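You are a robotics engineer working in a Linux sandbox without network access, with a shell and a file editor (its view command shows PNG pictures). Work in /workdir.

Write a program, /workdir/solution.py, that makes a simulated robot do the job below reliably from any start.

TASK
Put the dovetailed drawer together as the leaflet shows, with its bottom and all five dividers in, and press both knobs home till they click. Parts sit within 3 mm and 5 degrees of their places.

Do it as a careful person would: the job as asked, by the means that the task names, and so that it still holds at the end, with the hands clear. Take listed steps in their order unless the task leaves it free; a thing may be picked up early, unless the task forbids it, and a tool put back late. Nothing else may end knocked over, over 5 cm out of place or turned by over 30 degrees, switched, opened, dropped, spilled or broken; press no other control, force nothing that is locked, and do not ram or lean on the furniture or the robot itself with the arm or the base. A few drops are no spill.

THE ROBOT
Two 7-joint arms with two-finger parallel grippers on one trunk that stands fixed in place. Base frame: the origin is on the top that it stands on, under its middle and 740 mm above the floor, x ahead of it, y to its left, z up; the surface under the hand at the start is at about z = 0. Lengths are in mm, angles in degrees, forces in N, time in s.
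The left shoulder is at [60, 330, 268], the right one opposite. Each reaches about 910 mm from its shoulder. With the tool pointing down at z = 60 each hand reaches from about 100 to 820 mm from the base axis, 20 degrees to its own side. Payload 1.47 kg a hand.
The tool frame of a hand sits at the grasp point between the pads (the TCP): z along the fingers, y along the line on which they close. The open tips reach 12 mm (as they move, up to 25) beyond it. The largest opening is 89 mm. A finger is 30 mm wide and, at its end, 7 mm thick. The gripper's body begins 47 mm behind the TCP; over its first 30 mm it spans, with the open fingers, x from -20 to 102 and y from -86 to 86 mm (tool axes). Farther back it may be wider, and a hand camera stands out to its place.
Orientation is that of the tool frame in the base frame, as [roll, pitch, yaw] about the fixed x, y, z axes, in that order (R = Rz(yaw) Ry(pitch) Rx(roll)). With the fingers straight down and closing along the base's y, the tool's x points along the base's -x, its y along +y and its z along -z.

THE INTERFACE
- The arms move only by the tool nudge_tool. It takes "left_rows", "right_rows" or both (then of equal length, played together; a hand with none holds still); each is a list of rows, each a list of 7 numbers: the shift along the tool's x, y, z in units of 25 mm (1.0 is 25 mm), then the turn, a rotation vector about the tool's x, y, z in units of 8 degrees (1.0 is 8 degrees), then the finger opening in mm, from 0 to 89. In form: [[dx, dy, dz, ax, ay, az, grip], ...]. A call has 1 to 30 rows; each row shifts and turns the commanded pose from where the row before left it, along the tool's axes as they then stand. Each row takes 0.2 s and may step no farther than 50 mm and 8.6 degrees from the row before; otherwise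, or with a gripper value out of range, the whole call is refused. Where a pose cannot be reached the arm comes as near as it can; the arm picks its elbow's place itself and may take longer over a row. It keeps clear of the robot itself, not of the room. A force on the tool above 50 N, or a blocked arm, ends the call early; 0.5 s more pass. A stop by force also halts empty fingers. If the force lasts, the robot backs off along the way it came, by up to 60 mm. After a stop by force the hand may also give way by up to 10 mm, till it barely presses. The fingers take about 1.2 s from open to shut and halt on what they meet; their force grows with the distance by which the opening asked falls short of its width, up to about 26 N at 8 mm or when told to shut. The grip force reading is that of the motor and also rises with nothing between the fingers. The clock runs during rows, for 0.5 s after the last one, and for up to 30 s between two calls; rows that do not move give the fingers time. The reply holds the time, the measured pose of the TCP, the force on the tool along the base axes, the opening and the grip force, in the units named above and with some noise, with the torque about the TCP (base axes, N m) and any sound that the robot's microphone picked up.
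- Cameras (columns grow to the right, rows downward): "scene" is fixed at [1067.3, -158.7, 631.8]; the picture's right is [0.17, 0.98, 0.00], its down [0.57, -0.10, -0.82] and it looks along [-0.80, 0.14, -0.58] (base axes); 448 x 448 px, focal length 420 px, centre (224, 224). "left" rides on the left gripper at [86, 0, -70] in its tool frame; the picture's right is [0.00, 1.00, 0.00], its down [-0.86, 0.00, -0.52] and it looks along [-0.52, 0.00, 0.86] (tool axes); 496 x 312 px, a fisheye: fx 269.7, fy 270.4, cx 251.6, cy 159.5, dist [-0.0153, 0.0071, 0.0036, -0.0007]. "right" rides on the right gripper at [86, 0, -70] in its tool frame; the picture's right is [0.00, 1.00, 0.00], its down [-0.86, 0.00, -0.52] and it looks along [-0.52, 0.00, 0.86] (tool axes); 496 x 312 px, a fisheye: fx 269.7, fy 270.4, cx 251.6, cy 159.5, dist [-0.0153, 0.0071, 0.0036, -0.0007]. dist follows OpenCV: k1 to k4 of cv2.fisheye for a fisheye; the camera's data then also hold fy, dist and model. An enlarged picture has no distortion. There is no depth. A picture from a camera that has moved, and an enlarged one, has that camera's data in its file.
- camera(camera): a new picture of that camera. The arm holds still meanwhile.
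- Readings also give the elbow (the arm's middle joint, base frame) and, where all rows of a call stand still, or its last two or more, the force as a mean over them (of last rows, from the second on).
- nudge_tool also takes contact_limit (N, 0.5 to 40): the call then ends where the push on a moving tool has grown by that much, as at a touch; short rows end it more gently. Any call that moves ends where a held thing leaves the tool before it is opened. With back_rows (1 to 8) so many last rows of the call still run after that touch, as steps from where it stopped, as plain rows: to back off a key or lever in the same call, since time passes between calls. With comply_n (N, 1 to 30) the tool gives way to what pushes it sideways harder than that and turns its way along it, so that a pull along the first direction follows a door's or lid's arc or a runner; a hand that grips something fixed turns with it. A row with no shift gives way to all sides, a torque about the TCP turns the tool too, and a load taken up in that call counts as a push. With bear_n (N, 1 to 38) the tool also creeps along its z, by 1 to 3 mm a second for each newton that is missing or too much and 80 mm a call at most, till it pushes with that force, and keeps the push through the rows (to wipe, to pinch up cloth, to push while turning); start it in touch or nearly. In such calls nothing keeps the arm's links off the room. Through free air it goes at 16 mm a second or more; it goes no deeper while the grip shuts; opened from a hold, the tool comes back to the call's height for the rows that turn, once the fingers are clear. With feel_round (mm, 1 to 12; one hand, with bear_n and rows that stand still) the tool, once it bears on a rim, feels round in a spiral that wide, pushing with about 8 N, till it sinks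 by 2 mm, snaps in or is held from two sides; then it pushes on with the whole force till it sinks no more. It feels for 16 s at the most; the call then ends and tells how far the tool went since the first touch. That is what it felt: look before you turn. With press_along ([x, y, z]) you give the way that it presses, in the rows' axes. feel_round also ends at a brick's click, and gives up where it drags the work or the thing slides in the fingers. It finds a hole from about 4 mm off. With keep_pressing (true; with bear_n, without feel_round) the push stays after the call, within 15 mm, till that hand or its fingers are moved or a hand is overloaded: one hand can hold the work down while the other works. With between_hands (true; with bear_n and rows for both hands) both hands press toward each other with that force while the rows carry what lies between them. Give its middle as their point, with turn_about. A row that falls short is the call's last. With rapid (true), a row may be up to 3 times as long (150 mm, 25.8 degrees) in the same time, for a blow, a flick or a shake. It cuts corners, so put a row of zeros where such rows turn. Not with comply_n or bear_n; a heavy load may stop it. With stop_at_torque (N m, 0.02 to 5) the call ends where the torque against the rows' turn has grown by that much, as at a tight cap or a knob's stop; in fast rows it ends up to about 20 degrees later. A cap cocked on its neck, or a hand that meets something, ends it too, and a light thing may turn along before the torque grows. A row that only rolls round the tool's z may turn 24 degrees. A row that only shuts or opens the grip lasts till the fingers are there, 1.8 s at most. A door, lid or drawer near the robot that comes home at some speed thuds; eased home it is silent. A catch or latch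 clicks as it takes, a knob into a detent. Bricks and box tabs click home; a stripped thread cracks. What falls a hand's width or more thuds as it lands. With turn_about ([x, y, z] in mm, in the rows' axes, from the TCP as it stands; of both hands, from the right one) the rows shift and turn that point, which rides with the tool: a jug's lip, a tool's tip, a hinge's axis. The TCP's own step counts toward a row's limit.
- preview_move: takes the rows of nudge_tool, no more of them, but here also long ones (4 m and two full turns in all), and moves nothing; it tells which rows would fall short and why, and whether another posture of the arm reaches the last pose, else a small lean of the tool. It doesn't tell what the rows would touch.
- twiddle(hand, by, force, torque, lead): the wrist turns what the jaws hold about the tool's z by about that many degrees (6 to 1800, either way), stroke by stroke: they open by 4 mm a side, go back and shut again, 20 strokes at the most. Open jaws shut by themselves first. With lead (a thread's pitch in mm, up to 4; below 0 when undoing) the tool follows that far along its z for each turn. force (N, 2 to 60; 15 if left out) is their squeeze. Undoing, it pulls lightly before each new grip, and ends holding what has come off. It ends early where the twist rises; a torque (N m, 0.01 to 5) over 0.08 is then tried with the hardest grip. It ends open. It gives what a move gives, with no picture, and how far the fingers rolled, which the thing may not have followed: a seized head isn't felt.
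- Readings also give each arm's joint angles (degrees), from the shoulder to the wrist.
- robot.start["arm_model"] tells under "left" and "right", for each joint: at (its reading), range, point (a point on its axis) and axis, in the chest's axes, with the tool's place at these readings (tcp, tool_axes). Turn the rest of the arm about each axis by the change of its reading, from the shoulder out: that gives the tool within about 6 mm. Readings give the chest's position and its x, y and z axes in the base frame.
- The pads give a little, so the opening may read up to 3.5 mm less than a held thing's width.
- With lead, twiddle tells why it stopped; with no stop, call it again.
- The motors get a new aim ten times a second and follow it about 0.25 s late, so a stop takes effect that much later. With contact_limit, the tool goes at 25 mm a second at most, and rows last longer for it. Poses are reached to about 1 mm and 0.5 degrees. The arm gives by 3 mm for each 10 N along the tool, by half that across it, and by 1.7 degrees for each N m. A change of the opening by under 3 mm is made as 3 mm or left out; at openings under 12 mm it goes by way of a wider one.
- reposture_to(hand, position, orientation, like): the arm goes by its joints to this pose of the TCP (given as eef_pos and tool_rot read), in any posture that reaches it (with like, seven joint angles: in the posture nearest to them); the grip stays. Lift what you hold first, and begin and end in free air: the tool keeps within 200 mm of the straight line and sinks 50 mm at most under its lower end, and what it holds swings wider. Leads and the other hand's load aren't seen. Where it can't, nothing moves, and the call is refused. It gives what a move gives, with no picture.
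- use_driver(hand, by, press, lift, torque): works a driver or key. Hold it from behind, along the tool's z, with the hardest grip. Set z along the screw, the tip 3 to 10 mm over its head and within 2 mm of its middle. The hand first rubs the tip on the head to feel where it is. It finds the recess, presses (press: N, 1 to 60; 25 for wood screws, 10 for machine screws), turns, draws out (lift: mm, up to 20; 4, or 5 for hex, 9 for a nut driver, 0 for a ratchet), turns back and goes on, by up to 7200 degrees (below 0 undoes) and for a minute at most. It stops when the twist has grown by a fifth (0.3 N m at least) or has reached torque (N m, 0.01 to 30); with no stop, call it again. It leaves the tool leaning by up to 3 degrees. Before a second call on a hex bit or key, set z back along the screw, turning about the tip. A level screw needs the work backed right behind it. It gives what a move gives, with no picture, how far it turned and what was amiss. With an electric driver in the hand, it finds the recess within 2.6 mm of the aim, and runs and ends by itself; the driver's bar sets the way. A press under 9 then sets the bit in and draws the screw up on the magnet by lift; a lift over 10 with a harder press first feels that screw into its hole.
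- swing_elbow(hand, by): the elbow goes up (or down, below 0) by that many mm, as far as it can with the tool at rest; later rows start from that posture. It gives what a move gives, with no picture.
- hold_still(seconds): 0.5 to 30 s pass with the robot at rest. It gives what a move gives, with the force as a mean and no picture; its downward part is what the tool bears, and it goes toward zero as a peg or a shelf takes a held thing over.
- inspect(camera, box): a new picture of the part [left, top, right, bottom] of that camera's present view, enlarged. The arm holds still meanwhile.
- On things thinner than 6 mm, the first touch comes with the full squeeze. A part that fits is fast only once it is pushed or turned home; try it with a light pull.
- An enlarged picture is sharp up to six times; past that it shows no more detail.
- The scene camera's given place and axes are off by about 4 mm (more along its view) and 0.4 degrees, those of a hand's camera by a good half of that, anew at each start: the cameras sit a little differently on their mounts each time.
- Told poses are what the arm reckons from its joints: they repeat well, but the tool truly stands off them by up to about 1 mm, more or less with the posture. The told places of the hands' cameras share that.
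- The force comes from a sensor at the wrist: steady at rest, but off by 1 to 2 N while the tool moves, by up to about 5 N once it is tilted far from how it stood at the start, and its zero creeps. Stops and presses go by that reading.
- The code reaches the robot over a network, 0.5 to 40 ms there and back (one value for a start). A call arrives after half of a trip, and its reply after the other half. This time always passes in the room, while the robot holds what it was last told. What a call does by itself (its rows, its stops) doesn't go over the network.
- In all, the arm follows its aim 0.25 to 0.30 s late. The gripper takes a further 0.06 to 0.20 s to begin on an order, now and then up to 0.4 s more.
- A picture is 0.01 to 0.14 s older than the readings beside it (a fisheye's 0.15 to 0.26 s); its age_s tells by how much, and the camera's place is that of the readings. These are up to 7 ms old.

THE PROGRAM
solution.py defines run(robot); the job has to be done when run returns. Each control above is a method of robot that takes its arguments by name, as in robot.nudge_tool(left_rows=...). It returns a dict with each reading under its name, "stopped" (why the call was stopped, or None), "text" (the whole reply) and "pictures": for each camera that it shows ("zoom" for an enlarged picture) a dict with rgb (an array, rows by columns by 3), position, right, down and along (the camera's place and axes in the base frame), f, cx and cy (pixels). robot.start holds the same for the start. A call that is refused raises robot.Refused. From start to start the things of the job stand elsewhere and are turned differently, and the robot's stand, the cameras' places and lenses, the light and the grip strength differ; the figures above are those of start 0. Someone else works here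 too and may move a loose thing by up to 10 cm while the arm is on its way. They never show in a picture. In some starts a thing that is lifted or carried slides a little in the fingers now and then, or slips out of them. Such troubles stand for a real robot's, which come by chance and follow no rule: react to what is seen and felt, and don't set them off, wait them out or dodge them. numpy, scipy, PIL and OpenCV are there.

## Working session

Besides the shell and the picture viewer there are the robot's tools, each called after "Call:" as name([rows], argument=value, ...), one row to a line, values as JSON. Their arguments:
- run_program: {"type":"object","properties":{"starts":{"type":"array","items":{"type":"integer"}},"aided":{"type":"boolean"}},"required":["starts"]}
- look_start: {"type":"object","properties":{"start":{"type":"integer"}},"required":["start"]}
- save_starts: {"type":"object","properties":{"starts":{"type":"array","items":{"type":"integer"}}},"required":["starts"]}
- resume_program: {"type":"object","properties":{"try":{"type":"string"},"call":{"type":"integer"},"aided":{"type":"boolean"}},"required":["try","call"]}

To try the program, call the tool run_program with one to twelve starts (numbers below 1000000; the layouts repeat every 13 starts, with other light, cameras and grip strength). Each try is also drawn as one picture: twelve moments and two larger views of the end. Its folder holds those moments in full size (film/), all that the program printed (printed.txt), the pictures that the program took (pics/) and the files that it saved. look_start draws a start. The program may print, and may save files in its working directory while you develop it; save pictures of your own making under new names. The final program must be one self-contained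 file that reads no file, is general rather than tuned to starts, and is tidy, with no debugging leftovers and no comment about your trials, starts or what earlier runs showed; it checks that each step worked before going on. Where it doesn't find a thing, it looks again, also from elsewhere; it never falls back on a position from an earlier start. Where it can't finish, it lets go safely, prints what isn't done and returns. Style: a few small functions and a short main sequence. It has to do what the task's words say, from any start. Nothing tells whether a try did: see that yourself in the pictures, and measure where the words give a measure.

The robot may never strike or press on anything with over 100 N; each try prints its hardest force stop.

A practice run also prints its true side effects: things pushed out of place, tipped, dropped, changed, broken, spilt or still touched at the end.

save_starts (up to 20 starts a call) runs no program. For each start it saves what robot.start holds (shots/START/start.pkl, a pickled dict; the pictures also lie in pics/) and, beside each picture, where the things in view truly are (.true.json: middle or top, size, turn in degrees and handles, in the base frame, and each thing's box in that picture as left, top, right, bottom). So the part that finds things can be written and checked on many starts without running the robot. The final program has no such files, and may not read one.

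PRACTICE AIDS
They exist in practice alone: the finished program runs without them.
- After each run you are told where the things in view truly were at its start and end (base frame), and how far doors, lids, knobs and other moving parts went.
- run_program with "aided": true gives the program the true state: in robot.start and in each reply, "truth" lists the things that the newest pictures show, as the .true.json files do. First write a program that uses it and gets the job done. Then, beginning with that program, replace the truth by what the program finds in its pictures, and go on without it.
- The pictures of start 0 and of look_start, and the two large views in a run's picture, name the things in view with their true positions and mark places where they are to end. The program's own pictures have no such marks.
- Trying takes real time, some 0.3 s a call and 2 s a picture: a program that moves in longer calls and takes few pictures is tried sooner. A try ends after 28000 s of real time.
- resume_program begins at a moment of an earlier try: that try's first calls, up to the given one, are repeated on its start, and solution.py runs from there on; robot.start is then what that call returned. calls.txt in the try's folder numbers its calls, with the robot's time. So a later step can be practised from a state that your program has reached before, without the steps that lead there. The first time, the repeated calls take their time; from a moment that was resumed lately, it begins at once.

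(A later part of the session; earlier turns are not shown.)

```bash
cd /workdir; for d in runs/048_start*; do echo $d $(stat -c %y $d/film.png | cut -c12-19) $(ls $d/pics | wc -l) $(ls -tr --time-style=+%T -l $d/pics | sed -n 2p | awk '{print $6}'); done; tail -30 runs/048_start158/calls.txt | cut -c1-200; cat src/*knob*.py | head -220
```

```text
runs/048_start156 00:00:00 808 00:00:00
runs/048_start157 00:00:00 792 00:00:00
runs/048_start158 00:00:00 1684 00:00:00
runs/048_start159 00:00:00 766 00:00:00
runs/048_start160 00:00:00 790 00:00:00
runs/048_start161 00:00:00 918 00:00:00
runs/048_start162 00:00:00 1218 00:00:00
runs/048_start163 00:00:00 842 00:00:00
runs/048_start164 00:00:00 756 00:00:00
runs/048_start165 00:00:00 734 00:00:00
runs/048_start166 00:00:00 978 00:00:00
runs/048_start167 00:00:00 866 00:00:00
2810 4485.7 s nudge_tool
2811 4486.4 s nudge_tool
2812 4489.0 s nudge_tool
2813 4490.0 s hold_still
2814 4490.0 s camera
2815 4490.1 s inspect
2816 4494.3 s nudge_tool
2817 4495.3 s hold_still
2818 4495.3 s camera
2819 4495.4 s inspect
2820 4497.7 s nudge_tool
2821 4499.6 s nudge_tool
2822 4501.6 s nudge_tool
2823 4503.4 s reposture_to
2824 4504.9 s reposture_to
2825 4506.6 s reposture_to
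2826 4508.5 s reposture_to
2827 4510.3 s reposture_to
2828 4514.7 s reposture_to
2829 4516.5 s reposture_to
2830 4518.0 s nudge_tool
2831 4523.0 s nudge_tool
2832 4525.8 s nudge_tool
2833 4526.9 s nudge_tool
2834 4528.6 s nudge_tool
2835 4529.6 s hold_still
2836 4529.7 s camera
2837 4529.7 s inspect
2838 4532.6 s reposture_to
2839 4535.1 s reposture_tocat: 'src/*knob*.py': No such file or directory
```

View /workdir/runs/048_start158/film.png

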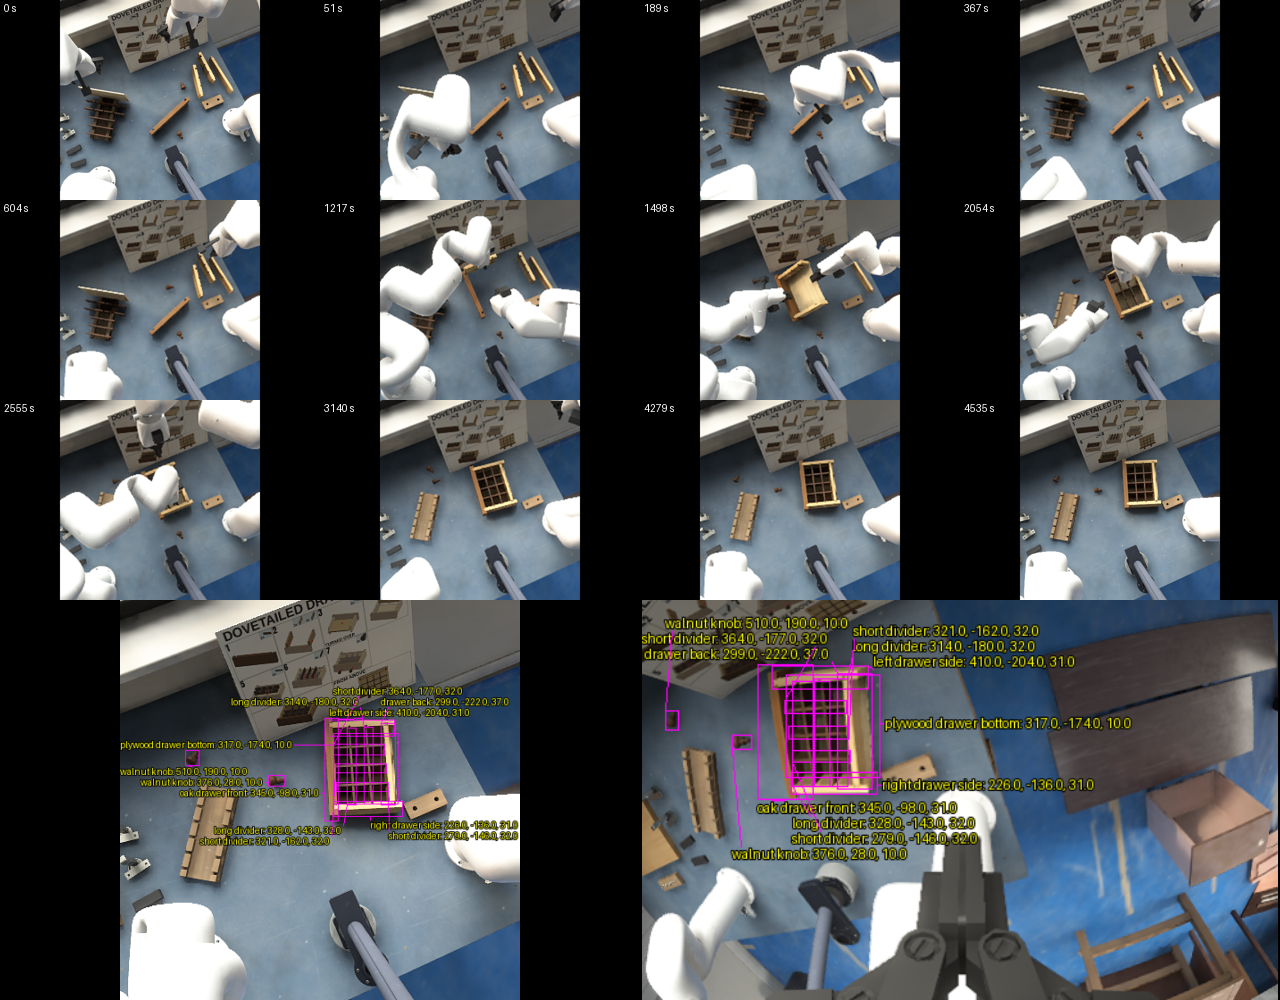

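View /workdir/runs/048_start162/film.png

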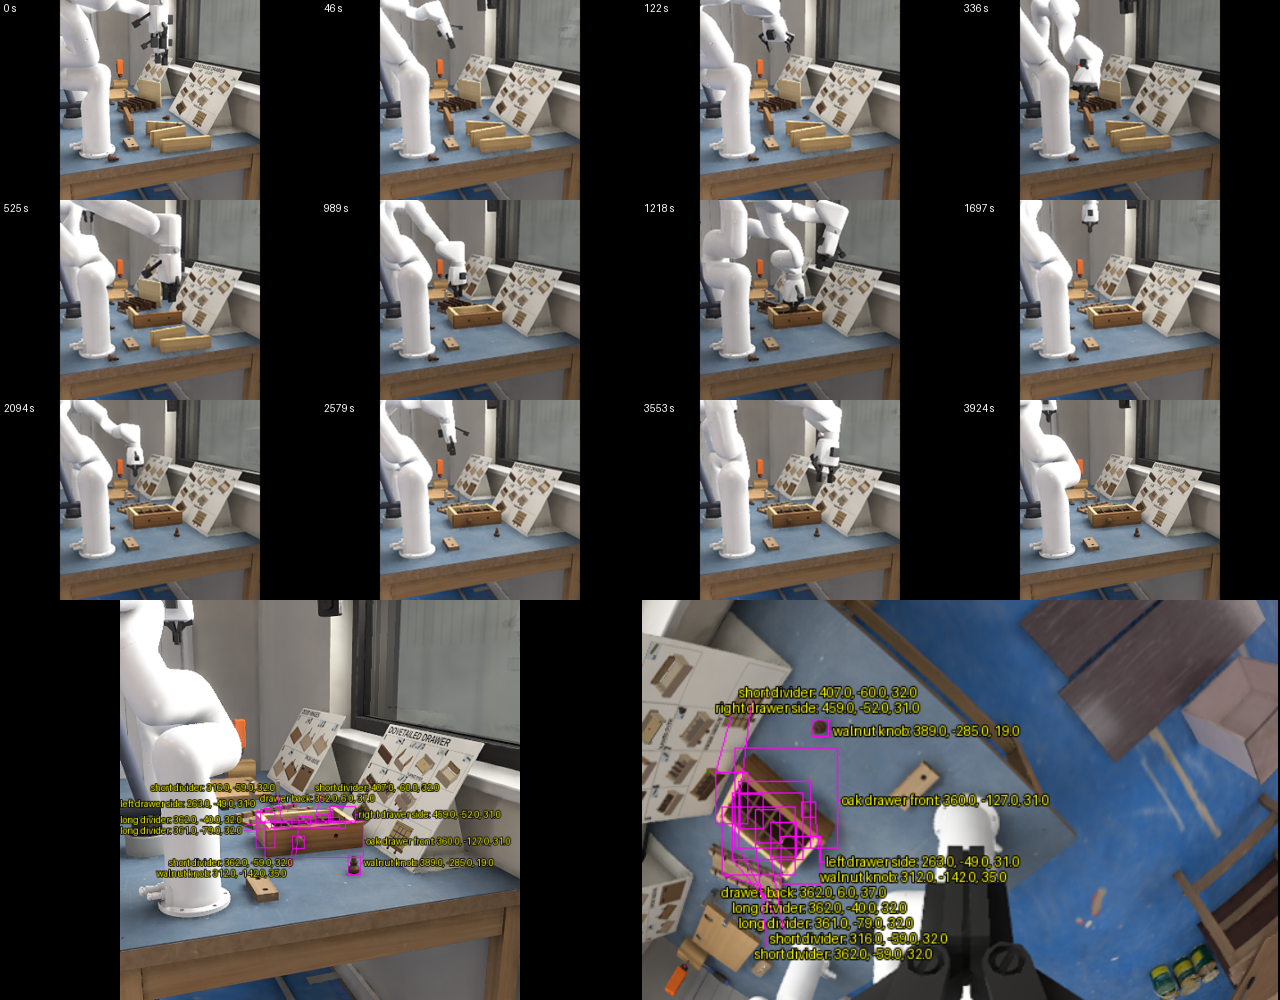

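Call:
run_program(starts=[168])

```text
start 168: the program ran to its end; ended at 1637 s after 1250 calls; force stops 0; side effects: none; picture: runs/049_start168/film.png
truly, at the start (base frame, mm): oak drawer front middle [142.0, -50.0, 31.0], turned -92.0 degrees; left drawer side middle [247.0, -152.0, 31.0], turned -123.0 degrees; right drawer side middle [318.0, -271.0, 31.0], turned -85.0 degrees; drawer back middle [331.0, -320.0, 25.0], turned 0.0 degrees; plywood drawer bottom middle [364.0, 192.0, 84.0], turned -117.0 degrees; long divider middle [303.0, 224.0, 32.0], turned -117.0 degrees; long divider middle [335.0, 207.0, 32.0], turned -117.0 degrees; short divider middle [207.0, 273.0, 32.0], turned -117.0 degrees; short divider middle [239.0, 257.0, 32.0], turned -117.0 degrees; short divider middle [271.0, 240.0, 32.0], turned -117.0 degrees; walnut knob middle [202.0, 89.0, 10.0], turned 85.0 degrees; walnut knob middle [414.0, -384.0, 10.0], turned 82.0 degrees; dovetailed drawer leaflet middle [573.0, -94.0, 133.0], turned -93.0 degrees; divider rack middle [287.0, 232.0, 13.0], turned -117.0 degrees; knob block middle [185.0, -270.0, 8.0], turned -90.0 degrees; cup hinge middle [315.0, 397.0, 38.0], turned -78.0 degrees
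truly, at the end (base frame, mm): oak drawer front middle [339.0, -55.0, 31.0], turned -1.0 degrees; left drawer side middle [242.0, 22.0, 31.0], turned -1.0 degrees; right drawer side middle [438.0, 20.0, 31.0], turned 0.0 degrees; drawer back middle [340.0, 77.0, 37.0], turned 179.0 degrees; plywood drawer bottom middle [340.0, 25.0, 10.0], turned 179.0 degrees; long divider middle [340.0, 32.0, 32.0], turned 179.0 degrees; long divider middle [340.0, -7.0, 32.0], turned 179.0 degrees; short divider middle [385.0, 12.0, 32.0], turned -90.0 degrees; short divider middle [294.0, 13.0, 32.0], turned -90.0 degrees; short divider middle [340.0, 12.0, 32.0], turned -90.0 degrees; walnut knob middle [387.0, -72.0, 35.0], turned 180.0 degrees
The drawer is together, and both knobs are home.
```

View /workdir/runs/049_start168/film.png

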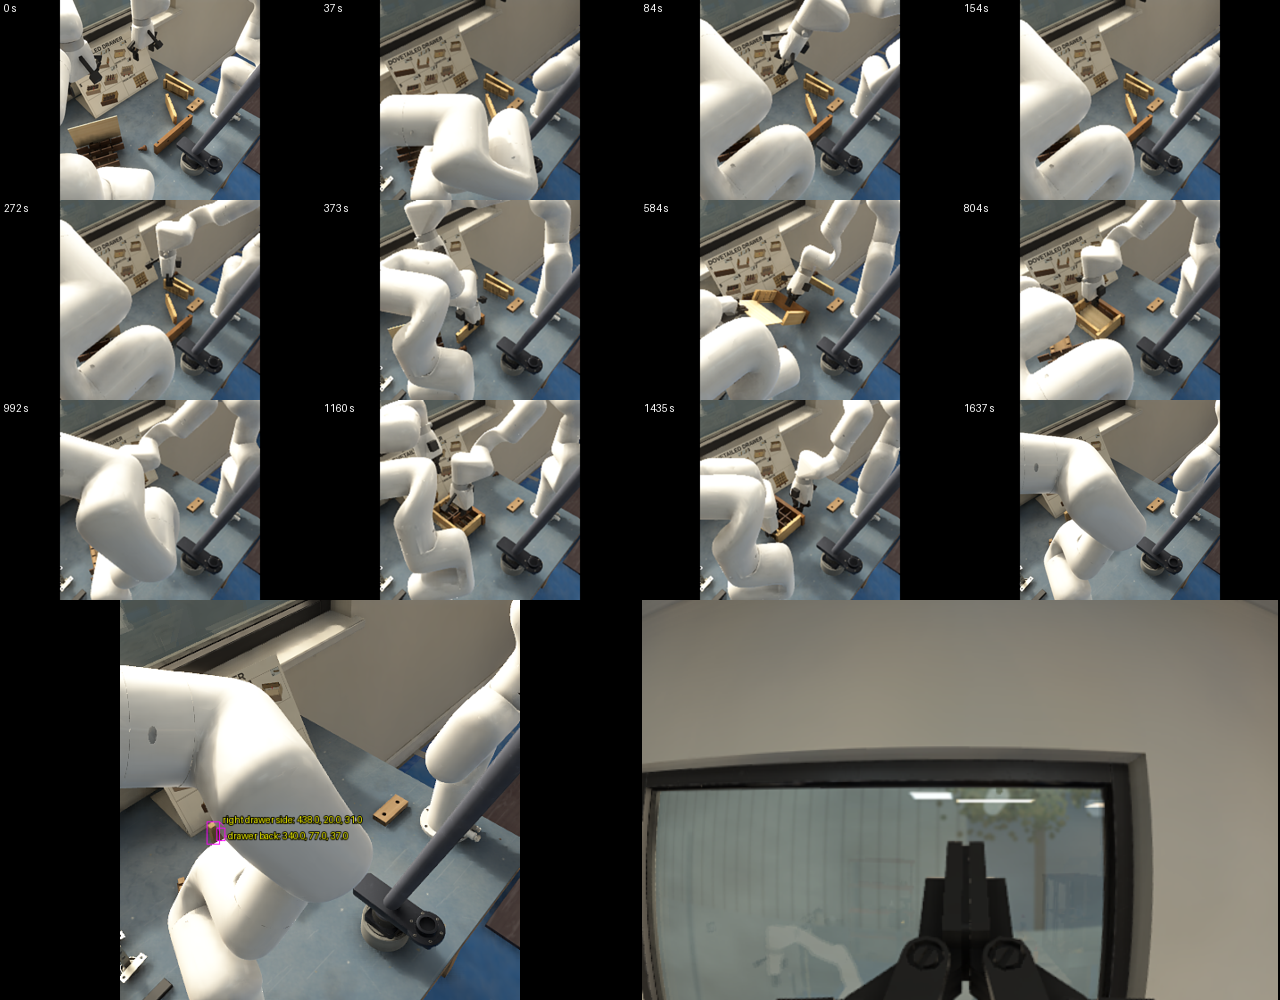

